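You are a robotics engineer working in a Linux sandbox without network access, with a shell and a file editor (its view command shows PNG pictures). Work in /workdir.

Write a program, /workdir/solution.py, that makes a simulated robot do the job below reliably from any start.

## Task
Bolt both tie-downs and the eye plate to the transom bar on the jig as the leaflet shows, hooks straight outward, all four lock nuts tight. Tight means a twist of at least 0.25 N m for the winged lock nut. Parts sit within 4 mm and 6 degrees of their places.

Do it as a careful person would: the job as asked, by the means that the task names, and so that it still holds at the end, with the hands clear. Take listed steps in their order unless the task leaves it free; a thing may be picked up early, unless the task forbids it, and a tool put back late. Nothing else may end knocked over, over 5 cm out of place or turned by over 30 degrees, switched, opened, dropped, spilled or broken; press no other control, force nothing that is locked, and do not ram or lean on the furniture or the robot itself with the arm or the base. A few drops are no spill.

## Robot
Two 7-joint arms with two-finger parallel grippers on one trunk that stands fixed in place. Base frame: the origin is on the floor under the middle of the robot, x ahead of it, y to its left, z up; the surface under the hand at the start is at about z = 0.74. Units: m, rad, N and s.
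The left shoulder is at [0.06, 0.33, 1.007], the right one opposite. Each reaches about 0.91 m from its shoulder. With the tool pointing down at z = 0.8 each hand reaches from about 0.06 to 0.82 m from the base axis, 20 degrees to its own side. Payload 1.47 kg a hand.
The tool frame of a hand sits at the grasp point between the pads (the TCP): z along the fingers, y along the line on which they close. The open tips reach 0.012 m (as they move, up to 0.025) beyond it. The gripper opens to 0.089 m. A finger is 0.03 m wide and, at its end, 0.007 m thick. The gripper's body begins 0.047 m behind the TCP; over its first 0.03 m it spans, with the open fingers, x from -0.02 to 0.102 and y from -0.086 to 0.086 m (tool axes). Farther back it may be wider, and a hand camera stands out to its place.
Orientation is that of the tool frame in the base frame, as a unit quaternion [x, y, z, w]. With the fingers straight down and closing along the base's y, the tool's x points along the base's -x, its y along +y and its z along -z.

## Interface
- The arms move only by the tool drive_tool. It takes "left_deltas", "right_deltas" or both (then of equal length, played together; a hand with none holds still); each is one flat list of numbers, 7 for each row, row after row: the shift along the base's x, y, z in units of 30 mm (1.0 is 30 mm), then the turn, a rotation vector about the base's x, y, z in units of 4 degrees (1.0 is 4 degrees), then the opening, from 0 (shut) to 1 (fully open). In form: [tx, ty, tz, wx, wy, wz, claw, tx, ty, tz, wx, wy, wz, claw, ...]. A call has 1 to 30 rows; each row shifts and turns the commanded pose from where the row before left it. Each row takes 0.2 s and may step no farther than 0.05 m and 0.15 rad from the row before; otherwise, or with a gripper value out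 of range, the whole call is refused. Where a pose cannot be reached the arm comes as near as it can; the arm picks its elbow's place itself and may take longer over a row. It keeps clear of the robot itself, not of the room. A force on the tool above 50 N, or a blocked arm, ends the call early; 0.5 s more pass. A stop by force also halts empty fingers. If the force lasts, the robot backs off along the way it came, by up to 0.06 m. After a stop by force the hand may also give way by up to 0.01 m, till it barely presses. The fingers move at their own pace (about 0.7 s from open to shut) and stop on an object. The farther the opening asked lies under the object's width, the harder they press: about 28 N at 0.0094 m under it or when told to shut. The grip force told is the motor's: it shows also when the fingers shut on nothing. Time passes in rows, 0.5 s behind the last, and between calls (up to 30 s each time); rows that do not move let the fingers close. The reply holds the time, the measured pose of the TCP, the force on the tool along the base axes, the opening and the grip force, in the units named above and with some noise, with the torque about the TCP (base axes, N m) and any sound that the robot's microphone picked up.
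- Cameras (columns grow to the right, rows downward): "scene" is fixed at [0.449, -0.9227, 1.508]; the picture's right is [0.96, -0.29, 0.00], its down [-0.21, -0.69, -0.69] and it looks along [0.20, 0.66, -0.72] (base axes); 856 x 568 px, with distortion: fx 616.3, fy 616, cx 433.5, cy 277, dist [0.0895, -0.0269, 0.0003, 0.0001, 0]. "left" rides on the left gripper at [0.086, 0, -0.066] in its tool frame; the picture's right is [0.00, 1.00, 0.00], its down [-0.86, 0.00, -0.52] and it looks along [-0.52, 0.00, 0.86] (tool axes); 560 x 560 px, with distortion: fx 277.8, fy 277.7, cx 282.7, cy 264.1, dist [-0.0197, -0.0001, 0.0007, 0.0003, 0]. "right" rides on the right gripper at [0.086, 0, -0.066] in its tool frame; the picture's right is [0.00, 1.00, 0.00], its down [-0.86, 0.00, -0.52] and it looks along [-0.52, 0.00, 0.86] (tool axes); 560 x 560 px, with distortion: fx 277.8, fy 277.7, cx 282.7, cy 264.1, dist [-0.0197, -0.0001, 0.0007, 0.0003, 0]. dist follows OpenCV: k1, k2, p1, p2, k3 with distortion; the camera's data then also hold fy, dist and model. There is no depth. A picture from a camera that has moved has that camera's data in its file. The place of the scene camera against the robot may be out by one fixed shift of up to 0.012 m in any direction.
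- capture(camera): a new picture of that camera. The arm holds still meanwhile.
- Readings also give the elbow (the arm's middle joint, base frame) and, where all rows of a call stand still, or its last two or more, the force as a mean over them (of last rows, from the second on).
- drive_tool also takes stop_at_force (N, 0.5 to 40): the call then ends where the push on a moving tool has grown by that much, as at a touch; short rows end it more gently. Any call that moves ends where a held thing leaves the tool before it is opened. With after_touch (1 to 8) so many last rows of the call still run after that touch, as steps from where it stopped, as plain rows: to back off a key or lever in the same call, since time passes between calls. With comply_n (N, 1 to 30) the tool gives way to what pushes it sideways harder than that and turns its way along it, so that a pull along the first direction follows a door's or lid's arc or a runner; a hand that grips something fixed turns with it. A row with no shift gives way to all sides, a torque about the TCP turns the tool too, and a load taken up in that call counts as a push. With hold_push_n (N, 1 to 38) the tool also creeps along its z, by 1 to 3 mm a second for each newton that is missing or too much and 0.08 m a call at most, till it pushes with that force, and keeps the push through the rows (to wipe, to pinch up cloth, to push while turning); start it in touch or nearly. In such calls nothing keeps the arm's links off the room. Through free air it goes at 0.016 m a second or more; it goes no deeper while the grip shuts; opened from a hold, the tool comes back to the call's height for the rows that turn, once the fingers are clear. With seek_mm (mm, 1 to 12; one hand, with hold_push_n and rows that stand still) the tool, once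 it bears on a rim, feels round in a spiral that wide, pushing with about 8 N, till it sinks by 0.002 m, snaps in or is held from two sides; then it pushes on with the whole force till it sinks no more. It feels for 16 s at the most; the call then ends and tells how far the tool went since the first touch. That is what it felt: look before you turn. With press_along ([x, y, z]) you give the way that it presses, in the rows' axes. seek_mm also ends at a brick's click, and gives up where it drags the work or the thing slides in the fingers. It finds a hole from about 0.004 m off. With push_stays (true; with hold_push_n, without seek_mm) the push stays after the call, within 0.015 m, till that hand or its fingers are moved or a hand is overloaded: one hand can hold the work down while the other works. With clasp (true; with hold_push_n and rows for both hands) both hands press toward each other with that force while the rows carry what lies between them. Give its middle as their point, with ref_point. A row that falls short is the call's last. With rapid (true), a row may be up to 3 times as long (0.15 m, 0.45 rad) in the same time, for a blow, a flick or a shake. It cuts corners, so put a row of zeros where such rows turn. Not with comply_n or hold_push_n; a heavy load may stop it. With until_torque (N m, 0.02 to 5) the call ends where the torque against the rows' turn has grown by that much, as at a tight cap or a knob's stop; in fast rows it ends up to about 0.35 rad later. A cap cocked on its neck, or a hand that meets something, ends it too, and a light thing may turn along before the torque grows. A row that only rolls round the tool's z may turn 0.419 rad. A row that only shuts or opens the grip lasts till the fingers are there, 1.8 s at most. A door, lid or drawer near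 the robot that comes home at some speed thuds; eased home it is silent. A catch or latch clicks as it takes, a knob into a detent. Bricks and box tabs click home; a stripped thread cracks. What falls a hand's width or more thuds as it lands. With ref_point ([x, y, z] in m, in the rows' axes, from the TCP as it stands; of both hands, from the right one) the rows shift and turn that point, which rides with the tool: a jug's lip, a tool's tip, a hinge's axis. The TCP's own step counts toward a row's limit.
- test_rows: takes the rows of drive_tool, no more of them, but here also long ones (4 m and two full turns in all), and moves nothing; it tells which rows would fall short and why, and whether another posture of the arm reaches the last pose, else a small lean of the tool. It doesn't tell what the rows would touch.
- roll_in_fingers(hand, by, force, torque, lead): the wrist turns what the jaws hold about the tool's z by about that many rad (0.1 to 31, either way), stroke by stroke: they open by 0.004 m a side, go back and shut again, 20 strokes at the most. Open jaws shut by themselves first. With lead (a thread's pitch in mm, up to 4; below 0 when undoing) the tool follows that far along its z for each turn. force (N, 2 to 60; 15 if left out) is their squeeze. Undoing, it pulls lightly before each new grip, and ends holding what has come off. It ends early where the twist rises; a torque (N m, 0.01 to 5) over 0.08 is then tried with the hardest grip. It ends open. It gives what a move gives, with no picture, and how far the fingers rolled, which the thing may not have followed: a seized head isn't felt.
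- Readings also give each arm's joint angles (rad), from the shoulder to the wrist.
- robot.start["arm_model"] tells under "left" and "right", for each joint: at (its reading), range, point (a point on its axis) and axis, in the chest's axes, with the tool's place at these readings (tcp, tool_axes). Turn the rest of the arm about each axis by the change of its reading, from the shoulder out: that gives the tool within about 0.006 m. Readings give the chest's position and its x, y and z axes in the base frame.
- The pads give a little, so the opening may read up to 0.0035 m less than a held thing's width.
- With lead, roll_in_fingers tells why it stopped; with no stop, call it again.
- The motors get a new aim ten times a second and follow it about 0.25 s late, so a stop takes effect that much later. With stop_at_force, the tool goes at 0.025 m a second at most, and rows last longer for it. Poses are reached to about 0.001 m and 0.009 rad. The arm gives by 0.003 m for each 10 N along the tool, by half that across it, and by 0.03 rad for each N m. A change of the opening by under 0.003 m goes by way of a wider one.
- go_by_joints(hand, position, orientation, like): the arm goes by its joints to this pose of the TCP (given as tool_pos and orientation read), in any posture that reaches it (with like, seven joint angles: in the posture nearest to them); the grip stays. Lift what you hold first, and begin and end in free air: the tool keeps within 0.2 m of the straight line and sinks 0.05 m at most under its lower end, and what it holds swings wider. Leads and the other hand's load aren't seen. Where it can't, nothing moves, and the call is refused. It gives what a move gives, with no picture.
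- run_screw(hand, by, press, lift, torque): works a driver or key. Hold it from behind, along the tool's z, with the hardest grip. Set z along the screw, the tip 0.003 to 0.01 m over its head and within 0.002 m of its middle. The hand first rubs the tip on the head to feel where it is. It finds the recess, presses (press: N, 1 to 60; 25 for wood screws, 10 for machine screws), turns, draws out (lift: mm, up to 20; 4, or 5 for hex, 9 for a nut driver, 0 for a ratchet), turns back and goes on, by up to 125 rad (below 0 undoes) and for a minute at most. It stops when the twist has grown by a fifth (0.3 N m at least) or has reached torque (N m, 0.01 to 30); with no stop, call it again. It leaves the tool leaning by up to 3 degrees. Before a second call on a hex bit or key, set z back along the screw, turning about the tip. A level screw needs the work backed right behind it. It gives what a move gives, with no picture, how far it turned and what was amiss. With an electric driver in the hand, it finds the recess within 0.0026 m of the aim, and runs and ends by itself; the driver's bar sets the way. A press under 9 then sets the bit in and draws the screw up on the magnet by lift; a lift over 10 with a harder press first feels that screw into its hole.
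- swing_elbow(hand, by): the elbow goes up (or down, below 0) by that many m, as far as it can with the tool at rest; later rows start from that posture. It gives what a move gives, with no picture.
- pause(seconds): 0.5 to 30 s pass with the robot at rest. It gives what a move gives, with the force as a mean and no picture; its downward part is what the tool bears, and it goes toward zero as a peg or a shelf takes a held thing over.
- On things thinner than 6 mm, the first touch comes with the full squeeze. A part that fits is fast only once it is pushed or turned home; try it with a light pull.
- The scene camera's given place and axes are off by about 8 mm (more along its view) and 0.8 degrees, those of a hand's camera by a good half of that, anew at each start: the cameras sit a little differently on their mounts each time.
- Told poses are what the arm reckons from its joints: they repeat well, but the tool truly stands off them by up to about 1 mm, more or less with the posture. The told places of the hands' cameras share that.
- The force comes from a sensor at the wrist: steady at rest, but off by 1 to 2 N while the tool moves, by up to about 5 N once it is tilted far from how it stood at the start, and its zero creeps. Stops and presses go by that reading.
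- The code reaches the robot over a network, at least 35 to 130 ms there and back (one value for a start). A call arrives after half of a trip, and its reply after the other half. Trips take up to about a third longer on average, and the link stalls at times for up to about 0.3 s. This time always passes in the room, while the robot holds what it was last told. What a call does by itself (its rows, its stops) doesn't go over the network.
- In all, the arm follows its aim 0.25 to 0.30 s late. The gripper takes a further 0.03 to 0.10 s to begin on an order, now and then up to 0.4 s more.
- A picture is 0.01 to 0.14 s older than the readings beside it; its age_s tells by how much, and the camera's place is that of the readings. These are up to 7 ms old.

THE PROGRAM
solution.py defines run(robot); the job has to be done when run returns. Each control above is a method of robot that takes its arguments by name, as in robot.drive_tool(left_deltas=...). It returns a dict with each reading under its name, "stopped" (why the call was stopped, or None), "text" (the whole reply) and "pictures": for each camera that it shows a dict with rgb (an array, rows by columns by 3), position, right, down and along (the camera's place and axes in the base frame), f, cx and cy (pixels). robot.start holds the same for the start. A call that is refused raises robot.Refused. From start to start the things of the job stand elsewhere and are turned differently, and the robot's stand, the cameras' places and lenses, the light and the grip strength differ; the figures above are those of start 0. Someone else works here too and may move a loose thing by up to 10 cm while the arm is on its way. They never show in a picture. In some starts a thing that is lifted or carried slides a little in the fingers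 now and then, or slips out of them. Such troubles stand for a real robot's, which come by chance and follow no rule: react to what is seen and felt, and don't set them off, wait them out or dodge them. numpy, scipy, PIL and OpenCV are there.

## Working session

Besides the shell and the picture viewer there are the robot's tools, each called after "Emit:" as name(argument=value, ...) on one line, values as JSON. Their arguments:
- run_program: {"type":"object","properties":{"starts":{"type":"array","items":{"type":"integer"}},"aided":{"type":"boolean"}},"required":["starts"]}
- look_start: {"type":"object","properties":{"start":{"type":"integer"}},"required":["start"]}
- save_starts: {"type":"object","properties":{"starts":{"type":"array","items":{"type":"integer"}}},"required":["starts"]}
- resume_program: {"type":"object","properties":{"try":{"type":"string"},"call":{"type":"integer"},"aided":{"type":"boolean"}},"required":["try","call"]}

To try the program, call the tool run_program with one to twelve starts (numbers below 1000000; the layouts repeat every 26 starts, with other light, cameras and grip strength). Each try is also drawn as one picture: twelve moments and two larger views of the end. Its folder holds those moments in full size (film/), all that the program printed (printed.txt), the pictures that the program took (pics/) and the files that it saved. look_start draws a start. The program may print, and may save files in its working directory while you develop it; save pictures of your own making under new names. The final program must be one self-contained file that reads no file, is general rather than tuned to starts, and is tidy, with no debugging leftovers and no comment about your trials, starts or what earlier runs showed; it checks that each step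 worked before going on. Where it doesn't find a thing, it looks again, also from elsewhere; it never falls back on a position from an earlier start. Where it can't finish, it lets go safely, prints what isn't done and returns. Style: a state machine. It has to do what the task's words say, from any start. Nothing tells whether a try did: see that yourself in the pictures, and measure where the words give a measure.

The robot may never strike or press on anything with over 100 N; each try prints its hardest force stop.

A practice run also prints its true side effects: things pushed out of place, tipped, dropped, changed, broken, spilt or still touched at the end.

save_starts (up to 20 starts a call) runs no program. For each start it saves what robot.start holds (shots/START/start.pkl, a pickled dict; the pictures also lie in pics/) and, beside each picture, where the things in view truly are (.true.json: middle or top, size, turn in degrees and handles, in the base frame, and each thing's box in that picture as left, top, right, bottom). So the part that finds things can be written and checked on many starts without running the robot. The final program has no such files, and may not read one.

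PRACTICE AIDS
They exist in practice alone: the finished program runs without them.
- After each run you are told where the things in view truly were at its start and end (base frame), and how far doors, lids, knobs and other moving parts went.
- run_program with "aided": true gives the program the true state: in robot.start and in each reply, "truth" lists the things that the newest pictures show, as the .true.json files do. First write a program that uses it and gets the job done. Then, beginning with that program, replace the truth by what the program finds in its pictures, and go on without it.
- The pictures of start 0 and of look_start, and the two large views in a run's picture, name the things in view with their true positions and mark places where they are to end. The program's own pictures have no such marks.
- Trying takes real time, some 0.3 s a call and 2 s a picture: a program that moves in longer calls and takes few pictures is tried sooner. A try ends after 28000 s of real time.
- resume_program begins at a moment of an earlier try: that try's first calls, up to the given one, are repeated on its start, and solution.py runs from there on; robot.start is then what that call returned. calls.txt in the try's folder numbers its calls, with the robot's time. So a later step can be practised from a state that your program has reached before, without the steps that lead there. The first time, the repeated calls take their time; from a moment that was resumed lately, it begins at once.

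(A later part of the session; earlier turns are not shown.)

```bash
cd /workdir; cat src/f_room.py src/g_bench.py src/i_moves.py
```

```text
# ---------------------------------------------------------------- room and reach


@dataclass(eq=False)
class Thing:
    """One thing on the bench, where it was last seen. Its doubts are places at which taking it has failed."""
    kind: Kind
    pose: Pose
    rack: object = None
    nook: Pose = None
    seat: int = None
    shifts: int = 0
    shunned: tuple = ()
    doubts: tuple = ()

    def __post_init__(self):
        self.posture = self.kind.upright

    @property
    def loose(self):
        """Whether it is a part that lies on the bench by itself."""
        return bool(self.kind.grasps) and self.rack is None and self.seat is None

    @property
    def fallen(self):
        return self.posture is not self.kind.upright

    @property
    def hull(self):
        return self.pose.carry(self.kind.hull)

    def lay(self, pose):
        """Notes that the thing has been brought to this place on the bench."""
        self.pose, self.posture = Pose(at_height(pose.place, TABLE), pose.yaw), self.kind.upright
        self.shifts, self.shunned = self.shifts + 1, ()

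    @property
    def grasps(self):
        """The grasps that suit it where it stands, and are unlike those that have failed there.

        Only over a rack can the fingers reach below an upright thing.
        """
        return [grasp for grasp in self.posture.grasps if (self.fallen or not (grasp.sink if self.rack else grasp.drop))
                and all(np.abs(grasp.tool.axes - failed.tool.axes).max() > 0.12 for failed in self.shunned)]


def upward(points):
    """The points, and where they pass when they rise out from among the things."""
    return np.vstack([points + rise * UP for rise in np.arange(0, 0.101, 0.02)])


class Obstacles:
    """The boxes that some things take up."""

    def __init__(self, things):
        boxes = [(thing.pose, bounds) for thing in things for bounds in thing.kind.blocks]
        self.middles = np.reshape([pose.carry(bounds.mean(0)) for pose, bounds in boxes], (-1, 3))
        self.halves = np.reshape([(high - low) / 2 for _, (low, high) in boxes], (-1, 3))
        self.axes = np.reshape([pose.axes for pose, _ in boxes], (-1, 3, 3))
        self.extents = (np.abs(self.axes) @ self.halves[..., None])[..., 0]
        self.top = (self.middles + self.extents)[:, 2].max(initial=TABLE)

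    def near(self, points, margin):
        """The boxes that come within the margin of the points' bounds: middle, half size and axes of each."""
        near = ((self.middles + self.extents + margin > points.min(0, initial=np.inf))
                & (self.middles - self.extents - margin < points.max(0, initial=-np.inf))).all(1)
        return zip(self.middles[near, :, None], self.halves[near, :, None], self.axes[near])

    def gaps(self, points, enough):
        """How far each point keeps from the boxes, up to what is enough; below zero inside one."""
        points = np.ascontiguousarray(points.T)
        least = np.full(points.shape[1], enough)
        for middle, half, axes in self.near(points.T, enough):
            beyond = np.abs(axes.T @ (points - middle)) - half
            least = np.minimum(least, np.sqrt((np.maximum(beyond, 0) ** 2).sum(0)) + np.minimum(beyond.max(0), 0))
        return least

    def clearance(self, points, enough=15 * MM):
        return self.gaps(points[points[:, 2] < self.top + enough], enough).min(initial=enough)

    def hide(self, points, eye):
        """Which of the points lie behind a box, seen from the eye."""
        hidden = np.zeros(len(points), bool)
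        for middle, half, axes in self.near(np.vstack([points, eye]), 0.0):
            starts, ways = axes.T @ (points.T - middle), axes.T @ (eye - points).T + 1e-9
            first, second = (-half - starts) / ways, (half - starts) / ways
            hidden |= np.maximum(first, second).min(0) > np.maximum(np.minimum(first, second).max(0), 0.005)
        return hidden

    def levels(self, middle, reach):
        """The heights near middle at which something may come to rest: the bench's and those of broad, low boxes."""
        tops = (self.middles + self.extents)[:, 2]
        near = (np.abs(self.middles - middle) < self.extents + reach)[:, :2].all(1)
        return sorted({TABLE, *tops[near & (self.halves[:, :2].min(1) > 0.0125) & (tops < TABLE + 0.064)].round(4)})

    def crowding(self, arm, tool, opening, inward=0.0):
        """How tight the room is for the arm on its way down, and inward, to the pose; infinite where it would touch."""
        hull, back = arm.hull(tool, opening), backed(tool, inward).place - tool.place
        low = hull[hull[:, 2] < self.top + 8 * MM]
        room = self.clearance(np.vstack([upward(low + back)] + [low, low + back / 2] * bool(inward)), 8 * MM)
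        if room < MM or hull[:, 2].min() < TABLE + MM:
            return np.inf
        return ((8 * MM - room) / (4 * MM)) ** 2

    def taking(self, arm, grasp, pose):
        return self.crowding(arm, pose @ grasp.tool, grasp.width + grasp.room, grasp.inward)

    def leaving(self, arm, grasp, pose):
        return self.crowding(arm, pose @ grasp.lifted.tool + grasp.drop * UP,
                             min(FULL_OPENING, grasp.lifted.width + 6 * MM))


def strain(arm, tool, rise):
    """How hard it is for the arm to stand at the pose and to rise from it; infinite where it cannot."""
    spare, spin = np.minimum(arm.spare(tool), arm.spare(tool + rise * UP)), np.abs(arm.spin(tool))
    cost = (np.maximum(0.0, 0.035 - spare) / 0.012) ** 2 + (spin / (100 * DEG)) ** 2
    return np.where((spare < 0) | (spin > 160 * DEG), np.inf, cost)
# ---------------------------------------------------------------- what is on the bench

BENCH_MIDDLE, BENCH_REACH = np.array([0.73, -0.05, TABLE]), np.array([0.25, 0.68])
EXPECTED = {JIG: 1, BAR: 1, WIDE_RACK: 1, GOLD_RACK: 1, EYE: 1, TIE: 2, BOLT_RACK: 1, NUT: 4,
            WIDE: 4, GOLD: 4, BOLT: 4}  # the plainest first: what is found rules out its look-alikes


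class Bench:
    """The things that have been found, and the looking for them."""

    def __init__(self):
        self.things = []

    def of(self, kind):
        return [thing for thing in self.things if thing.kind is kind]

    def besides(self, thing):
        return [other for other in self.things if other is not thing]

    def in_rack(self, rack):
        return [thing for thing in self.things if thing.rack is rack and thing.seat is None]

    def apart_from(self, thing):
        """The things that do not move with this one."""
        return [other for other in self.besides(thing) if other not in self.in_rack(thing)]

    @property
    def mounted(self):
        return [self.jig] + [thing for thing in self.things if thing.seat is not None]

    @property
    def jig(self):
        return self.of(JIG)[0]

    def free_seats(self, kind):
        return [seat for seat in range(len(kind.seats)) if all(thing.seat != seat for thing in self.of(kind))]

    def seat_pose(self, kind, seat):
        return self.jig.pose @ kind.seats[seat]

    def waiting(self, kind):
        """The parts of a kind that are still to be mounted, in the order of the seats."""
        return sorted((thing for thing in self.of(kind) if thing.seat is None),
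                      key=lambda thing: self.jig.pose.inverse.carry(thing.pose.place)[0])

    def seat_for(self, thing):
        return self.free_seats(thing.kind)[self.waiting(thing.kind).index(thing)]

    def overhang(self, thing):
        """The room that the large parts other than this one will take once they are mounted."""
        return [Thing(kind, self.seat_pose(kind, self.seat_for(other)))
                for kind in (BAR, TIE) for other in self.waiting(kind) if other is not thing]

    @cached_property
    def spots(self):
        """Places that are sure to be on the bench: those between the things as they first stood."""
        corners = np.vstack([thing.hull[:, :2] for thing in self.things])
        outline = cv2.convexHull(corners.astype(np.float32))
        ticks = [np.arange(low, high, pitch) for low, high, pitch in zip(corners.min(0), corners.max(0), (0.008, 0.02))]
        return np.array([(x, y, TABLE) for x, y in product(*ticks) if cv2.pointPolygonTest(outline, (x, y), True) > 0.02])

    def missing(self):
        return [kind for kind, count in EXPECTED.items() if len(self.of(kind)) < count]

    def candidates(self, posture, views, middle, reach, others, feet=(TABLE,)):
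        """Where near middle the views show a thing in this posture, on one of the levels feet: (score, pose)."""
        obstacles, shape = Obstacles(others), posture.shape
        for score, level in sweep(views, shape.laid(posture.pose), middle, reach, feet, obstacles):
            pose, spot = level @ posture.pose, level.place[None]
            borne = level.place[2] == TABLE or obstacles.clearance(spot) < MM
            free = (obstacles.clearance(spot + max(4 * MM, posture.pose.place[2]) * UP) > 2.5 * MM
                    and obstacles.clearance(pose.carry(shape.edges[:, :3])) > -3 * MM)
            if borne and free and shape.looks_right(views, pose):
                dbg("  candidate", pz(pose), score)  #D
                yield score, pose

    def take_stock(self, views):
        """Adds the things that the views show and that are still missing. A rack's parts come with the rack."""
        racked = [kind for rack_kind, kind, _, _ in STOCK if not self.of(rack_kind)]
        for kind in [kind for kind in self.missing() if kind not in racked]:
            for _, pose in self.candidates(kind.upright, views, BENCH_MIDDLE, BENCH_REACH, self.things):
                self.add(Thing(kind, fit(views, kind.shape.edges, pose, ON_LEVEL)[0]))
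                if len(self.of(kind)) == EXPECTED[kind]:
                    break

    def find_again(self, thing, views, middle, reach, postures):
        """Looks for a thing in its rack, then near middle in any of the postures. A rack takes its parts along."""
        kind = thing.kind
        if thing.rack:
            self.find_again(thing.rack, views, thing.rack.pose.place, 0.12, thing.rack.kind.postures)
            pose, support = fit(views, kind.shape.top, thing.rack.pose @ thing.nook, on_level(2 * MM))
            dbg("  nook", pz(pose), support)  #D
            if support > 0.5:
                thing.pose, thing.posture = pose, kind.upright
                return True
        others = [other for other in self.apart_from(thing) if not (other.kind is BOLT and kind in (WIDE, GOLD))]
        feet = Obstacles([other for other in others if other.kind.shape.span > kind.shape.span]).levels(middle, reach)
        found = [(score - 0.04 * sum(apart(pose.place, place) < 0.012 for place in thing.doubts), pose, posture)
                 for posture in postures
                 for score, pose in islice(self.candidates(posture, views, middle, reach, others, feet), 3)]
        found = [(score, pose, posture) for score, pose, posture in found if score > posture.shape.least]
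        if not found:
            return False
        _, pose, thing.posture = max(found, key=lambda candidate: candidate[0])
        if not thing.fallen:
            turned = wrap(pose.yaw - thing.pose.yaw, kind.shape.period) if kind.shape.period else 0.0
            pose = fit(views, kind.shape.edges, Pose(pose.place, thing.pose.yaw + turned), ON_LEVEL)[0]
        dbg("found", kind.name, pz(thing.pose), pz(pose), _)  #D
        for part in self.in_rack(thing):
            part.pose = pose @ part.nook
        thing.pose, thing.rack = pose, None
        return True

    def review(self, views):
        """Follows the things that somebody may have moved."""
        for thing in self.things:
            if thing.loose and not thing.fallen or self.in_rack(thing):
                self.find_again(thing, views, thing.pose.place, 0.12, [thing.posture])

    def pinpoint(self, view, edges, pose, freedom, landmarks=()):
        """Sights edges in the frame of pose: first together with those of the landmarks near them, then alone.

        Returns the pose, and the share of the edges that the view confirms.
        """
        obstacles = Obstacles(self.things)

        def shown(some):
            return some[~obstacles.hide(pose.carry(some[:, :3]), view.place)]

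        own = shown(edges)
        around = np.vstack([own] + [shown(carried(pose.inverse @ thing.pose, thing.kind.shape.edges))
                                    for thing in landmarks])
        around = around[cdist(around[:, :2], edges[:, :2]).min(1) < 0.03]
        coarse, support = sight(view, around, pose, freedom)
        if len(around) == len(own):
            return coarse, support
        fine, own_support = fit([view], own, coarse, on_level(MM), (2, 1.5))
        dbg("  pinpoint", (coarse.place - pose.place) / MM, (fine.place - coarse.place) / MM, len(own), len(around))  #D
        trusted = own_support > 0.6 and apart(fine.place, coarse.place) < 1.5 * MM
        return fine if trusted else coarse, max(support, own_support)

    def add(self, thing):
        """Notes a thing and, for a rack, the four parts that stand in it."""
        self.things.append(thing)
        if thing.kind is JIG and np.sin(thing.pose.yaw) < 0:
            thing.pose = thing.pose @ Pose((0, 0, 0), np.pi)
        for rack_kind, kind, pitch, z in STOCK:
            if thing.kind is rack_kind:
                nooks = [Pose(np.array([x, 0, z]) * MM) for x in row_of_four(pitch)]
                self.things += [Thing(kind, thing.pose @ nook, thing, nook) for nook in nooks]
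# ---------------------------------------------------------------- moves with an eye on the bench

CRUISE = TABLE + 0.08
SLIDE = 12 * MM


def camera_over(point, heading, height, tilt=CAMERA_DOWN):
    """The tool's pose that aims the camera at the point from that far away."""
    axes = attitude(heading, tilt)
    return Pose(point - axes @ (CAMERA_AXIS * height + CAMERA_PLACE), axes)


def travel(arm, goal, obstacles, load=np.zeros((0, 3))):
    """Goes over everything in between to the goal, or to as low above it as there is room.

    load holds a carried part's points in the tool's frame; room is left for it to slide down in the fingers.
    """
    load = np.vstack([load, load - SLIDE * arm.aim.axes[2]])

    def hull(pose):
        return np.vstack([arm.hull(pose), pose.carry(load)])

    while obstacles.clearance(hull(arm.within_reach(goal))) < 4 * MM:
        goal = goal + 5 * MM * UP
    ends = [arm.aim, arm.within_reach(goal)]
    lows = [hull(pose)[:, 2].min() for pose in ends]
    floor = CRUISE if apart(arm.aim.place, goal.place) > 0.06 else min(lows)
    for height in floor + np.arange(0, 0.16, 0.015):
        up, over = (arm.within_reach(pose + max(0.0, height - low) * UP, 2 * MM) for pose, low in zip(ends, lows))
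        if all(obstacles.clearance(hull(pose)) > 9 * MM for pose in arm.line(up, over, 0.015)):
            break
    poses = [arm.aim]
    for station in (up, over, ends[1]):
        if np.linalg.norm(station.place - poses[-1].place) > MM or station is over:
            poses += arm.line(poses[-1], station, 0.02 if station is not over else 0.04) + [station]
    if stopped := arm.follow(poses[1:] + [ends[1]] * 2):
        raise Trouble(f"the {arm.side} arm was stopped on its way: {stopped}")
    miss = arm.aim.inverse @ arm.pose
    if np.linalg.norm(miss.place) > 2.5 * MM or np.linalg.norm(rotvec(miss.axes)) > 0.7 * DEG:
        dbg("resync", miss.place / MM, rotvec(miss.axes) / DEG)  #D
        arm.aim = arm.pose
        arm.move(ends[1], rest=3)
    if np.linalg.norm(arm.pose.place - ends[1].place) > 6 * MM:
        raise Trouble(f"the {arm.side} arm did not get to where it was sent")


def way_out(arm, load, overhangs, obstacles):
    """The shortest level shift after which the hand and its load can rise past what hangs over the bench."""
    points = np.vstack([arm.hull(arm.aim), arm.aim.carry(load)])
    points = points[points[:, 2] < obstacles.top + 0.01]
    for distance, angle in product(np.arange(0, 0.111, 0.01), np.arange(0, 360, 30) * DEG):
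        shift = distance * unit(angle)
        if overhangs.clearance(upward(points + shift)) > 2 * MM and (not distance or (
                arm.spare(arm.aim + shift) > 0
                and all(obstacles.clearance(points + share * shift) > 0 for share in np.arange(1, 6) / 5))):
            return shift
    raise Trouble("there is no way out from under the mounted parts")


def lower(arm, goal, force, step, point=None):
    """Comes down to the goal in stages, each of which makes up for what the joints' friction left over before.

    Given a point in the tool's frame, it goes on until that point stands right. Returns whether it touched.
    """
    gap, correction = arm.aim.place[2] - goal.place[2], Pose((0, 0, 0))
    for left in np.array([5, 2.5, 0] + ([] if point is None else [-0.2, -0.4, -0.6])) * MM:
        target = goal + min(left, gap) * UP
        if arm.move(target @ correction, step=step, rest=1, stop_at_force=force):
            return True
        if point is not None:  #D
            dbg("  stage", left / MM, (arm.pose.carry(point) - target.carry(point)) / MM, rotvec(arm.pose.axes @ target.axes.T) / DEG)  #D
        if left <= 0 and (point is None or apart(arm.pose.carry(point), target.carry(point)) < 0.5 * MM):
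            break
        if np.linalg.norm((correction @ arm.pose.inverse @ target).place) < 3.5 * MM:
            correction = correction @ arm.pose.inverse @ target
    return False


class Fork:
    """The half-open fingers as a loose wrench on a nut's wings. It leans outward as far as the arm's length asks.

    The headings of the fingers and of the wings count from the outward direction; the nut goes on as they fall.
    """
    GAP, WIDE_GAP, WING, LEAD = 11 * MM, 18 * MM, 4.3 * MM, 1.5875 * MM
    FIRST, LAST = 150 * DEG, -100 * DEG

    def __init__(self, arm, nut):
        self.arm, self.foot = arm, nut.place
        self.outward = arm.outward(nut.place)
        self.heading, self.wings = arm.spin(arm.aim), nut.yaw - self.outward
        self.turns, self.zero, self.engaged = 0.0, 0.0, False
        for self.lean in np.arange(0, 26, 2) * DEG:
            if arm.spare(self.pose(0.0, False)) > 8 * MM:
                break

    @property
    def twist(self):
        return self.arm.twist - self.zero

    def pose(self, heading, engaged):
        """The tool's pose, with the finger tips between the hub and the wings' tops, or else above the wings."""
        axes = turn(-self.lean * unit(self.outward + np.pi / 2)) @ attitude(self.outward + heading)
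        middle = self.foot + (18 * MM - self.turns * self.LEAD) * UP
        tips = -4 * MM + 8 * MM * self.lean if engaged else 8 * MM + 22 * MM * self.lean
        return Pose(middle - axes[:, 2] * (tips + tip_reach(self.GAP)), axes)

    def arc(self, end, step=0.41):
        headings = np.linspace(self.heading, end, 2 + int(abs(end - self.heading) / step))
        self.heading = end
        return [self.pose(heading, self.engaged) for heading in headings]

    def way_out(self):
        """The poses that take the fingers off the wings and above them."""
        poses = self.arc(self.wings) if self.engaged else [self.arm.aim]
        self.arm.opening, self.engaged = self.WIDE_GAP, False
        return poses[1:] + self.arm.line(poses[-1], self.pose(self.heading, False), 0.02)

    def engage(self):
        """Goes back over the wings and down on them. Returns whether they have come between the fingers."""
        poses = self.way_out()
        self.wings = self.FIRST - (self.FIRST - self.wings) % np.pi
        poses += self.arc(self.wings)
        if stopped := self.arm.follow(poses + poses[-1:]):
            raise Trouble(f"the fingers were stopped above the nut: {stopped}")
        goal = self.pose(self.heading, True)
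        self.arm.move(goal, step=4 * MM, stop_at_force=4)
        self.zero, self.engaged = self.arm.twist, self.arm.pose.place[2] < goal.place[2] + 3.5 * MM
        return self.engaged

    def turn_to(self, end, step, rest=0, **options):
        """Turns the nut along, and notes where its wings then stand. Returns why it stopped early, or None."""
        arm, poses = self.arm, self.arc(end, step)
        arm.opening = self.GAP
        stopped = arm.follow(poses + poses[-1:] * rest, **options)
        self.heading = arm.spin(arm.aim)
        wings = min(self.wings, arm.spin(arm.pose) + (arm.width - self.WING) / 0.03)
        self.turns, self.wings = self.turns + (self.wings - wings) / (2 * np.pi), wings
        return stopped
```

```bash
cd /workdir; cat src/e_parts.py src/h_plan.py
```

```text
# ---------------------------------------------------------------- the parts (sizes in mm)


def hexagon(x, z, across_flats):
    corners = [unit(angle) * across_flats / np.sqrt(3) + [x, 0, z] for angle in np.arange(30, 391, 60) * DEG]
    return np.vstack([stroke(a + 0.15 * (b - a), b + 0.15 * (a - b), 4) for a, b in zip(corners, corners[1:])])


@dataclass(eq=False)
class Grasp:
    """The tool's pose in a part's frame, and the width between the pads there."""
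    tool: Pose
    width: float
    room: float
    effort: float
    mounting: float = 0.0
    drags: bool = False
    flush: object = None
    sink: float = 0.0
    inward: float = 0.0
    squeeze: float = 0.02

    @property
    def lifted(self):
        """What the grasp becomes in the air, where a box in a rolled grasp turns flush with the pads."""
        return self.flush or self

    @cached_property
    def drop(self):
        """How high above a flat seat the part has to be let go, for the fingers to stay clear of that seat."""
        lowest = self.tool.carry([(x, 0, tip_reach(self.width)) for x in (-0.015, 0.015)])[:, 2].min()
        return max(0.0, 1.1 * MM - lowest)

    def held(self, reached):
        """The part's pose in the tool's frame, once the pads have centred it from where the tool reached."""
        miss = self.tool.inverse @ reached
        return (self.lifted.tool @ Pose(miss.place * [1, 0, 1], turn(rotvec(miss.axes) * [0, 1, 0]))).inverse


def pinch(tips, width, heading, tilt, roll=0.0, room=12, effort=0.0, **rest):
    """The grasp that has the middle of the finger tips at tips. A very flat one comes down behind and moves inward."""
    axes = attitude(heading * DEG, tilt * DEG, roll * DEG)
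    place = np.array(tips) * MM - axes[:, 2] * tip_reach(width * MM)
    return Grasp(Pose(place, axes), width * MM, room * MM, effort, inward=0.06 * (tilt > 55), **rest)


def pinch_at(spot, width, heading, tilt, depth, aside=0.0, **rest):
    """The grasp that has the spot depth behind the tips, and aside from the pads' middle toward their low side."""
    axes = attitude(heading * DEG, tilt * DEG)
    return pinch(np.array(spot) + depth * axes[:, 2] + aside * axes[:, 0], width, heading, tilt, **rest)


def pinch_shallow(z, width, heading, tilt, **rest):
    """A grasp on a part's upright axis at the height z, with the finger tips reaching little beyond."""
    return pinch_at((0, 0, z), width, heading, tilt, 3.5, min(tilt / 2.2, 9.3), **rest)


def pinch_low(spot, width, heading, tilt, depth=7.0, roll=0.0, **rest):
    """A grasp with the finger tips' low corner that deep under the spot, or else down to a touch on the level below."""
    axes, floor = attitude(heading * DEG, tilt * DEG, roll * DEG), 1.2 + (width / 2 + 10) * np.sin(abs(roll) * DEG)
    low = max(floor, spot[2] - depth)
    behind = max(0.3 / np.tan(abs(tilt) * DEG), (spot[2] - low) * np.tan((45 - abs(tilt)) * DEG))
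    tips = at_height(spot, low) + np.sign(tilt) * (15 * axes[:, 0] - behind * unit(heading * DEG))
    return pinch(tips, width, heading, tilt, roll, sink=3.5 * MM * (low < floor + 1), **rest)


def pinch_across(x, width, top, low, heading, tilt, roll, **rest):
    """A grasp across a box that lies along x. Rolled, it holds between one side and the far upper edge."""
    flush = pinch_across(x, width, top, low + 0.95 * abs(roll), heading, tilt, 0, **rest) if roll else None
    low += 15 * np.sin(tilt * DEG) + 10 * np.sin(abs(roll) * DEG)
    span = width * np.cos(roll * DEG) + (top - low) * np.sin(abs(roll) * DEG)
    way = np.sign(roll * np.cos(heading * DEG))
    tips = (x, way * (span * np.cos(roll * DEG) - width) / 2, low + span / 2 * np.sin(abs(roll) * DEG))
    return pinch(tips, span, heading, tilt, roll, flush=flush, **rest)


@dataclass(eq=False)
class Posture:
    """A way to lie on something level: the thing's pose over that level, how it then looks and how it may be taken."""
    pose: Pose
    shape: Shape
    grasps: list


@dataclass(eq=False)
class Kind:
    """A sort of thing: how it looks, what room it takes, how it may be held and where it belongs on the jig.

    Let go at a lean under steady, it comes to stand upright.
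    """
    name: str
    shape: Shape
    blocks: list
    grasps: list = ()
    seats: list = ()
    turns: int = 1
    entry: float = 0.0
    weight: float = 0.0
    twist: float = 0.0
    slides: float = 0.0
    steady: float = 20 * DEG

    def __post_init__(self):
        self.hull = np.vstack([fill(*bounds, 9 * MM) for bounds in self.blocks])
        self.upright = Posture(Pose((0, 0, 0)), self.shape, self.grasps)
        self.postures = [self.upright]

    def may_lie(self, shape, leans, width=0.0, waists=()):
        """Adds postures, given as turns about z, x and y in degrees.

        With waists it is then taken across its width: each gives a height on its axis, the tips' depth and a roll.
        """
        for angles in leans:
            axes = Rotation.from_euler("zxy", angles, degrees=True).as_matrix()
            pose = Pose(-at_height(axes @ shape.edges[:, :3].mean(0), (self.hull @ axes[2]).min()), axes)
            grasps = [pinch_low(pose.carry(z * MM * UP) / MM, width, heading + 90 * bool(angles[1]), tilt, depth, roll,
                                room=room, effort=rank + 8 / room + 2 * (tilt > 55), squeeze=8 * MM)
                      for rank, (z, depth, roll) in enumerate(waists)
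                      for heading, tilt, room in product((0, 180), (-30, -20, -10, 10, 20, 30, 40, 50, 60), (14, 6))]
            grasps = [replace(grasp, tool=pose.inverse @ grasp.tool) for grasp in grasps]
            usual = [grasp for grasp in self.grasps if not grasp.flush and axes[2] @ grasp.tool.axes[:, 2] < -0.6]
            self.postures.append(Posture(pose, shape, grasps or usual))


def seats_at(xs, z, yaws=(0, 0, 0, 0)):
    return [Pose(np.array([x, 0, z]) * MM, yaw) for x, yaw in zip(xs, yaws)]


def washer(name, radius, z, slides=0.0):
    headings = range(0, 360, 10)
    grasps = [pinch_shallow(1, 2 * radius, heading, tilt, room=9, effort=abs(tilt - 20) / 20, squeeze=5.5 * MM)
              for heading in headings for tilt in (0, 10, 20, 30, 40)]
    grasps += [pinch_low((0, 0, 1), 2 * radius, heading, tilt, room=7, effort=abs(tilt - 20) / 10, squeeze=4.5 * MM)
               for heading in headings for tilt in (10, 20, 35, 60)]
    kind = Kind(name, Shape([ring(0, 2, radius, 32), ring(0, 1.9, 5.85, 16)], 0.0, 0.7),
                [block(0.9 * radius, 0.9 * radius, (0, 2))], grasps, seats_at(HOLES, z), 36, (BOLT_TOP - z) * MM,
                slides=slides, steady=45 * DEG)
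    kind.may_lie(kind.shape, [(0, 0, lean) for lean in (20, 38, 56)], 2 * radius, [(1, 7, 0), (1, 3.5, 0), (1, 2, 0)])
    return kind


def rack(name, length, width, top, rings, pitch, peg_top, least):
    edges = [frame(length, width, top)] + [ring(x, *rings) for x in row_of_four(pitch)]
    pegs = [block((x - 5, x + 5), 5, (0, peg_top)) for x in row_of_four(pitch)]
    return Kind(name, Shape(edges, np.pi, least), [block(length / 2, width / 2, (0, top))] + pegs)


HOLES = np.array([-120.0, -48.0, 48.0, 120.0])
BOSS_TOP, BOLT_FOOT, BOLT_TOP, BAR_FOOT, BAR_TOP = 18.8, 13.6, 76.8, 21.8, 59.8

JIG = Kind("jig", Shape([frame(338, 58, 7.5)] + [ring(x, BOSS_TOP, 13.3) for x in HOLES], np.pi, 0.6),
           [block(169, 29, (0, 7.5))] + [block((x - 13, x + 13), 13, (0, BOSS_TOP)) for x in HOLES])
BOLT_RACK = rack("bolt rack", 171, 41, 10.5, (10.5, 9.6), 42, 10.5, 0.55)
WIDE_RACK = rack("rack of wide washers", 197, 38, 6, (21, 16), 50, 25, 0.68)
GOLD_RACK = rack("rack of gold washers", 167, 38, 6, (21, 12), 43, 25, 0.64)

BOLT = Kind("bolt", Shape([hexagon(0, 6, 14.3), ring(0, 63, 3.5, 16)], np.pi / 3, 0.5),
            [block(8, 8, (0, 6)), block(4.75, 4.75, (0, 63))],
            [pinch_at((0, 0, 48), 9.5, heading, tilt, 12, effort=abs(tilt - 20) / 20)
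             for heading in range(0, 360, 10) for tilt in (0, 10, 20, 30, 40)],
            seats_at(HOLES, BOLT_FOOT), 6, (BOSS_TOP - BOLT_FOOT) * MM, steady=8 * DEG)
SHANK = np.vstack([stroke((-3, y, 9), (-3, y, 39), 8) for y in (-1.2, 0, 1.2)])
BOLT.may_lie(Shape([stroke((-2, y, 9), (-2, y, 40), 9) for y in (-3.3, 3.3)]
                   + [stroke((-2, y, 44), (-2, y, 58), 3) for y in (-4.4, 4.4)]
                   + [ring(0, *band, (135, 225)) for band in ((0, 7.5, 6), (6, 7.5, 4), (41.5, 4.75, 4))], 0, 0.45,
                   [(SHANK, stroke((0, y, 12), (0, y, 39), 8), 0.06) for y in (-8, 8)]
                   + [(SHANK, stroke((-3, 0, 45), (-3, 0, 59), 8), 0.12),
                      (stroke((-7, -3, 3), (-7, 3, 3), 5), stroke((0, -4, -8), (0, 4, -8), 5), 0.0)]),
             [(0, 0, lean) for lean in (82, 93, 104)], 9.5, [(36, 7, 0), (50, 7, 0), (36, 3, 0), (54, 3, 0), (22, 3, 0)])
WIDE = washer("wide washer", 16, BAR_FOOT - 2, slides=25 * MM)
GOLD = washer("gold washer", 12, BAR_TOP + 3)
BAR = Kind("bar", Shape([frame(520, 50, 38)] + [ring(x, 38, 5.4, 12) for x in HOLES], np.pi, 0.6),
           [block(260, 25, (0, 38))],
           [pinch_across(14 * np.tan(tilt * DEG) * np.cos(heading * DEG), 50, 38, 6, heading, tilt, roll, room=16,
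                         effort=abs(roll) / 4 + tilt / 30, mounting=(roll / 3.5) ** 2)
            for heading in (0, 180) for tilt in (0, 10, 20, 28, 35) for roll in (0, -6, 6, -11, 11, -15, 15)]
           + [pinch_at(((a + b) / 2, 0, 38), opening, heading, 45, 0, 15, room=0, effort=5, mounting=np.inf, drags=True)
              for a, b, opening in zip(HOLES, HOLES[1:], (65, 88.8, 65)) for heading in (90, 270)],
           seats_at([0], BAR_FOOT), 2, (BOLT_TOP - BAR_FOOT) * MM, weight=6.0)
EYE = Kind("eye plate", Shape([frame(132, 40, 3, 9)] + [ring(x, 3, 5.4, 12) for x in HOLES[1:3]], np.pi, 0.7),
           [block(66, 20, (0, 3)), block(3.5, 18, (0, 41))],
           [pinch_at((0, 0, 28), 7, heading, tilt, 14, room=16, effort=abs(tilt - 20) / 20)
            for heading in (90, 270) for tilt in (0, 10, 20, 30, 40, 50)]
           + [pinch_at((0, 0, 20), 36, heading, tilt, 8, effort=tilt / 20, mounting=np.inf)
              for heading in (0, 180) for tilt in (0, 15, 30, 40, 50)],
           seats_at([0], BAR_TOP), 2, (BOLT_TOP - BAR_TOP) * MM, weight=1.6)
EYE.may_lie(Shape([EYE.shape.edges], 0, 0.55), [(0, 18, 0)] + [(0, roll, pitch) for roll in (-15, 0, 15) for pitch in (11, 25)])
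STRAP = np.vstack([stroke((72, y, 40), (98, y, 40), 5) for y in (-8, 0, 8)])
TIE = Kind("tie-down",
           Shape([stroke((-18, -16, 3), (-18, 16, 3), 10), ring(0, 3, 5.4, 14)]
                 + [stroke((-12, y, 3), (36, y, 3), 14) for y in (-22, 22)], 2 * np.pi, 0.7,
                 [(ring(8, 3, 16), STRAP, 0.38), (ring(30, 0, 60), STRAP, 0.16)]),
           [block((-18, 48), 22, (0, 3)), block((48, 139), 28, (0, 30)), block((57, 130), 28, (0, 41)),
            block((66, 117), 28, (0, 53)), block((110, 146), 22, (30, 62)), block((139, 198), 20, (0, 20))],
           [pinch_across(93 + 10 * np.tan(tilt * DEG) * np.cos(heading * DEG), 56, 50, 10 - abs(roll) / 6, heading, tilt,
                         roll, room=14, effort=abs(roll) / 6 + tilt / 30, 
                         mounting=0 if heading == 180 and roll == 0 else np.inf)
            for heading in (0, 180) for tilt in (0, 10, 20, 30, 40) for roll in (0, -8, 8, -15, 15, -22, 22, -28, 28)],
           seats_at(HOLES[[0, 3]], BAR_TOP, (np.pi, 0)), 1, (BOLT_TOP - BAR_TOP) * MM, weight=2.4)
TIE.may_lie(TIE.shape, [(0, 0, -9), (0, 0, 9), (0, -15, 0), (0, 15, 0)])
NUT = Kind("wing nut",
           Shape([ring(0, 12, 8.5, 16), ring(0, 12, 6.7, 12)]
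                 + [stroke((s * 14, y, 22), (s * 21, y, 22), 4) for s in (-1, 1) for y in (-2.15, 2.15)], np.pi, 0.5,
                 [(ring(0, 12, 7.6), ring(0, 12, 2), 0.15)]),
           [block(8.5, 8.5, (0, 12)), block(23, 2.2, (7, 22))],
           [pinch_shallow(8, 17, heading + skew, tilt, room=14, effort=tilt / 15 + abs(skew) / 20, 
                          mounting=0 if tilt <= 20 else np.inf)
            for heading in (0, 180) for skew in (0, -18, 18) for tilt in (0, 10, 20, 30, 45, 60)]
           + [pinch_at((0, 0, 18), 46, heading, tilt, 8, effort=2 + tilt / 15, mounting=np.inf)
              for heading in (90, 270) for tilt in (0, 15, 30, 45, 60)],
           seats_at(HOLES, BAR_TOP + 5), 36, (BOLT_TOP - BAR_TOP - 5) * MM, twist=80 * DEG, steady=33 * DEG)
WINGS = [outline([(s * x, 2.15, z) for x, z in ((9, 2), (19.7, 6.7), (23.5, 13.5), (21.5, 21.6), (15.5, 21.6), (9, 11))])
         for s in (-1, 1)]
WING_TIPS = [(14, 9, 0), (14, 9, -9), (14, 9, 9)]
NUT_FOOT = [ring(0, 0, 8.5, 16), ring(0, 0, 4.7, 10)]
BLADES = [(stroke((s * 15, 2.15, 8), (s * 19, 2.15, 19), 5), stroke((s * 27, 0, 8), (s * 27, 0, 22), 5), 0.11) for s in (-1, 1)]
NUT.may_lie(Shape(WINGS + [ring(0, z, 8.5, 6, (30, 150)) for z in (0, 12)], 0, 0.42, BLADES),
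            [(-16, 90, 0), (16, 90, 0)], 46, WING_TIPS)
NUT.may_lie(Shape(WINGS + NUT_FOOT, 0, 0.42, BLADES), [(0, 123, 0)], 46, WING_TIPS)
NUT.may_lie(Shape(NUT_FOOT + [stroke((s * 11, y, 3), (s * 20, y, 7), 4) for s in (-1, 1) for y in (-2.15, 2.15)], 0, 0.55),
            [(0, 180, 0)], 46, WING_TIPS)


def seat_marks(kind, seat):
    """The edges, in the jig's frame, of what a part has to meet: a socket's boss, or the tips of bolts."""
    if kind is BOLT:
        return ring(HOLES[seat], BOSS_TOP, 13.3, 32)
    xs = {BAR: HOLES, EYE: HOLES[1:3]}.get(kind, [kind.seats[seat].place[0] / MM])
    return np.vstack([ring(x, BOLT_TOP, 3.4, 16) for x in xs])


STOCK = ((BOLT_RACK, BOLT, 42, 6), (WIDE_RACK, WIDE, 50, 19), (GOLD_RACK, GOLD, 43, 19))
LEAFLET_ORDER = (BOLT, WIDE, BAR, EYE, TIE, GOLD, NUT)
# ---------------------------------------------------------------- planning one carry

SECOND_GO = 15.0


@dataclass
class Plan:
    """Which arm takes the thing how, and where it is to stand afterwards: on a seat, or else on the bench."""
    cost: float = np.inf
    thing: Thing = None
    arm: Arm = None
    grasp: Grasp = None
    goal: Pose = None
    seat: int = None


def cheapest(options, extra, patience=600):
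    """The least of cost + extra(item) over (cost, item) pairs, with its item; extra is asked sparingly."""
    best = (np.inf, None)
    for cost, item in sorted(options, key=lambda option: option[0])[:patience]:
        if cost >= best[0] - 0.1:
            break
        best = min(best, (cost + extra(item), item), key=lambda option: option[0])
    return best


def slide_path(start, end, count):
    """Poses on the way between two that stand on the bench."""
    angle = wrap(end.yaw - start.yaw)
    return [Pose(start.place + share * (end.place - start.place), start.yaw + share * angle)
            for share in np.arange(1, count + 1) / count]


def twisted(kind, goal):
    """The poses that a part takes on its seat while it is held."""
    return [goal @ Pose((0, 0, 0), -angle) for angle in {0.0, kind.twist}]


def rests_in(thing, grasp):
    """How a fallen part in this grasp can be put down by tilting the hand: upright, or else nearer to its side.

    Yields a cost and the part's pose over the bench, with the hand heading along x.
    """
    hull, before = thing.kind.hull, lean_of(thing.pose.axes)
    for tilt in np.arange(-35, 71, 5) * DEG:
        axes = attitude(0, tilt) @ grasp.tool.axes.T
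        lean, rest = lean_of(axes), Pose(-at_height(axes @ hull.mean(0), (hull @ axes[2]).min()), axes)
        fall = max(0.0, 1.5 * MM - (rest @ grasp.tool).carry(hand_hull(round(grasp.width, 3)))[:, 2].min())
        if fall < 7 * MM and lean < thing.kind.steady:
            yield fall / (2 * MM) + 4 * (lean / thing.kind.steady) ** 2, rest + fall * UP
        elif fall < 7 * MM and 78 * DEG < lean < before + 8 * DEG:
            yield fall / (2 * MM) + SECOND_GO + abs(lean - 90 * DEG) / (6 * DEG), rest + fall * UP


class Planner:
    """Finds the next carry."""

    def __init__(self, arms, bench):
        self.arms, self.bench = arms, bench

    def seatings(self, thing, arm, grasp):
        """The ways to bring a part in this grasp onto its seat, as (cost, goal)."""
        kind, seat = thing.kind, self.bench.seat_pose(thing.kind, self.bench.seat_for(thing))
        facing = arm.outward(seat.place) + kind.twist / 2 - lean_and_heading(grasp.tool.axes)[1] - seat.yaw
        angles = sorted(2 * np.pi * np.arange(kind.turns) / kind.turns, key=lambda angle: abs(wrap(angle - facing)))
        return [(grasp.effort + grasp.mounting + max(strain(arm, pose @ grasp.lifted.tool, kind.entry + 6 * MM)
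                                    for pose in twisted(kind, goal)), goal)
                for goal in (seat @ Pose((0, 0, 0), angle) for angle in angles[:5])]

    def straight(self, thing, others):
        """The easiest way to carry the thing straight to its seat."""
        obstacles, options = Obstacles(others), []
        for arm, grasp in product(self.arms, thing.grasps):
            if grasp.mounting < np.inf and (cost := strain(arm, thing.pose @ grasp.tool, 0.025)) < np.inf:
                options += [(cost + more, (arm, grasp, goal)) for more, goal in self.seatings(thing, arm, grasp)]
        taking = cache(lambda arm, grasp: obstacles.taking(arm, grasp, thing.pose))
        cost, option = cheapest(options, lambda option: taking(*option[:2]) + max(
            obstacles.leaving(*option[:2], pose) for pose in twisted(thing.kind, option[2])))
        return Plan(cost, thing, *option, self.bench.seat_for(thing)) if option else Plan()

    def by_stages(self, thing, others, reserved=(), holding=None):
        """The easiest way to bring the thing to a spot, off what is reserved, from which it can be mounted.

        holding is the plan by which it has been taken up already.
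        """
        now, later = Obstacles(others), Obstacles(others + list(reserved))
        if holding:
            firsts = [(0.0, holding.arm, holding.grasp)]
        else:
            firsts = [(cost + now.taking(arm, grasp, thing.pose), arm, grasp)
                      for arm, grasp in product(self.arms, thing.grasps)
                      if (cost := grasp.effort + strain(arm, thing.pose @ grasp.tool, 0.025)) < np.inf]
        seconds = [(cheapest(self.seatings(thing, arm, grasp), partial(now.leaving, arm, grasp))[0], arm, grasp)
                   for arm, grasp in product(self.arms, thing.kind.grasps) if grasp.mounting < np.inf and not grasp.drop]
        firsts, seconds = ([leg for leg in sorted(legs, key=lambda leg: leg[0])[:60] if leg[0] < np.inf]
                           for legs in (firsts, seconds))
        if not (firsts and seconds):
            return Plan()
        hull = thing.kind.hull
        middle, foot = at_height(hull.mean(0), 0), hull[hull[:, 2] == 0]
        foot = foot[::1 + len(foot) // 80]
        options = []
        for yaw in np.r_[thing.pose.yaw, self.bench.jig.pose.yaw + np.r_[-180:180:15, -5, 5, -175, 175] * DEG]:
            rests, angle = Pose(self.bench.spots - yawed(yaw) @ middle, yaw), abs(wrap(yaw - thing.pose.yaw))
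            ways = np.hypot(*(rests.place - thing.pose.place).T[:2])
            dragging = 40 * angle + 10 * ways if angle < 20 * DEG else np.inf
            downs = np.array([cost + strain(arm, rests @ grasp.lifted.tool, 0.025) + (dragging if grasp.drags else 0)
                              for cost, arm, grasp in firsts])
            ups = np.array([cost + strain(arm, rests @ grasp.tool, 0.025) for cost, arm, grasp in seconds])
            costs = downs.min(0) + ups.min(0) + 0.3 * angle + 4 * ways
            able = np.flatnonzero(costs < np.inf)
            points = rests.place[able, None] + foot @ rests.axes.T
            rooms = later.gaps(points.reshape(-1, 3), 0.03).reshape(len(able), len(foot)).min(1)
            options += [(costs[k] + 100 * (0.03 - room), (Pose(rests.place[k], rests.axes), downs[:, k], ups[:, k]))
                        for k, room in zip(able, rooms) if room > 8 * MM]

        def first_leg(rest, downs):
            open_way = all(now.clearance(pose.carry(foot)) > 5 * MM for pose in slide_path(thing.pose, rest, 6))
            return cheapest(zip(downs - downs.min(), firsts),
                            lambda leg: now.leaving(*leg[1:], rest) if open_way or not leg[2].drags else np.inf)

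        def surcharge(option):
            rest, downs, ups = option
            cost = first_leg(rest, downs)[0]
            return cost if cost == np.inf else cost + cheapest(zip(ups - ups.min(), seconds),
                                                               lambda leg: later.taking(*leg[1:], rest))[0]

        cost, option = cheapest(options, surcharge)
        return Plan(cost, thing, *first_leg(*option[:2])[1][1:], option[0]) if option else Plan()

    def righting(self, thing, others):
        """The easiest way to stand a fallen part on an open spot; failing that, to lay it there for a better grip."""
        now, later = Obstacles(others), Obstacles(others + self.bench.overhang(thing))
        spots, raised, options = self.bench.spots, thing.pose + 1.5 * MM * UP, []
        cramped = 60 * (0.07 - later.gaps(spots, 0.07)) + 3 * np.hypot(*(spots - thing.pose.place).T[:2])
        for arm, grasp in product(self.arms, thing.grasps):
            tool = thing.pose @ grasp.tool
            if (cost := grasp.effort + strain(arm, tool, 0.025) + now.taking(arm, grasp, raised)) == np.inf:
                continue
            for awkward, rest in rests_in(thing, grasp):
                for heading in arm.outward(thing.pose.place) + np.array([0, -45, 45, -90, 90]) * DEG:
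                    rests = Pose(spots, heading) @ rest
                    costs = cost + awkward + cramped + strain(arm, rests @ grasp.tool, 0.025)
                    if awkward >= SECOND_GO:
                        again = attitude(heading, (-25 if rest.axes[0, 2] > 0 else 50) * DEG)
                        costs += strain(arm, Pose(spots - 0.02 * again[:, 2], again), 0.025)
                    options += [(costs[k], (arm, grasp, Pose(rests.place[k], rests.axes)))
                                for k in np.argsort(costs)[:24:4]]
        cost, option = cheapest(options, lambda option: now.crowding(
            option[0], option[2] @ option[1].tool, option[1].width + 6 * MM))
        return Plan(cost, thing, *option) if option else Plan()

    def easiest(self, thing, others):
        """Straight to the seat, unless a change of grip on the way is clearly easier."""
        plan = self.straight(thing, others)
        if plan.cost > 6:
            staged = self.by_stages(thing, others)
            if staged.cost + 2 + 3 * thing.shifts < plan.cost:
                return staged
        return plan

    def next_step(self, kind):
        """The next carry toward mounting the parts of a kind: a fallen part first, then the easiest."""
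        if fallen := next((thing for thing in self.bench.things if thing.fallen), None):
            return self.righting(fallen, self.bench.besides(fallen))
        waiting = sorted(self.bench.waiting(kind), key=lambda thing: self.straight(thing, self.bench.besides(thing)).cost)
        return next((plan for plan in map(self.next_carry, waiting) if plan.thing), Plan())

    def next_carry(self, thing):
        """The next carry toward mounting the thing: its own, or that of a part which has to make way first."""
        others = self.bench.besides(thing)
        plan = self.easiest(thing, others)
        seated = Thing(thing.kind, self.bench.seat_pose(thing.kind, self.bench.seat_for(thing)))
        for other in [other for other in others if other.kind.grasps and other.seat is None and other.shifts < 3]:
            rest, hull = [one for one in others if one is not other], other.hull
            eased = plan
            if other.loose and plan.cost > 8 and Obstacles([thing]).clearance(hull, 0.1) < 0.1:
                eased = self.easiest(thing, rest)
            gap = Obstacles([seated]).clearance(hull, 0.25)
            shut_in = thing.kind in (BAR, TIE) and (
                gap < 6 * MM or gap < 0.25 and (cost := self.easiest(other, rest + [seated]).cost) > 10
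                and (cost > 20 or other.loose and cost > self.easiest(other, rest).cost + 2))
            if shut_in or eased.cost < plan.cost - 4:
                way = slide_path(thing.pose, eased.goal, 4) if eased.goal and eased.seat is None else []
                aside = self.by_stages(other, rest + [thing], [Thing(thing.kind, pose) for pose in way]
                                       + self.bench.overhang(other))
                if aside.thing:
                    return aside
        return plan
```

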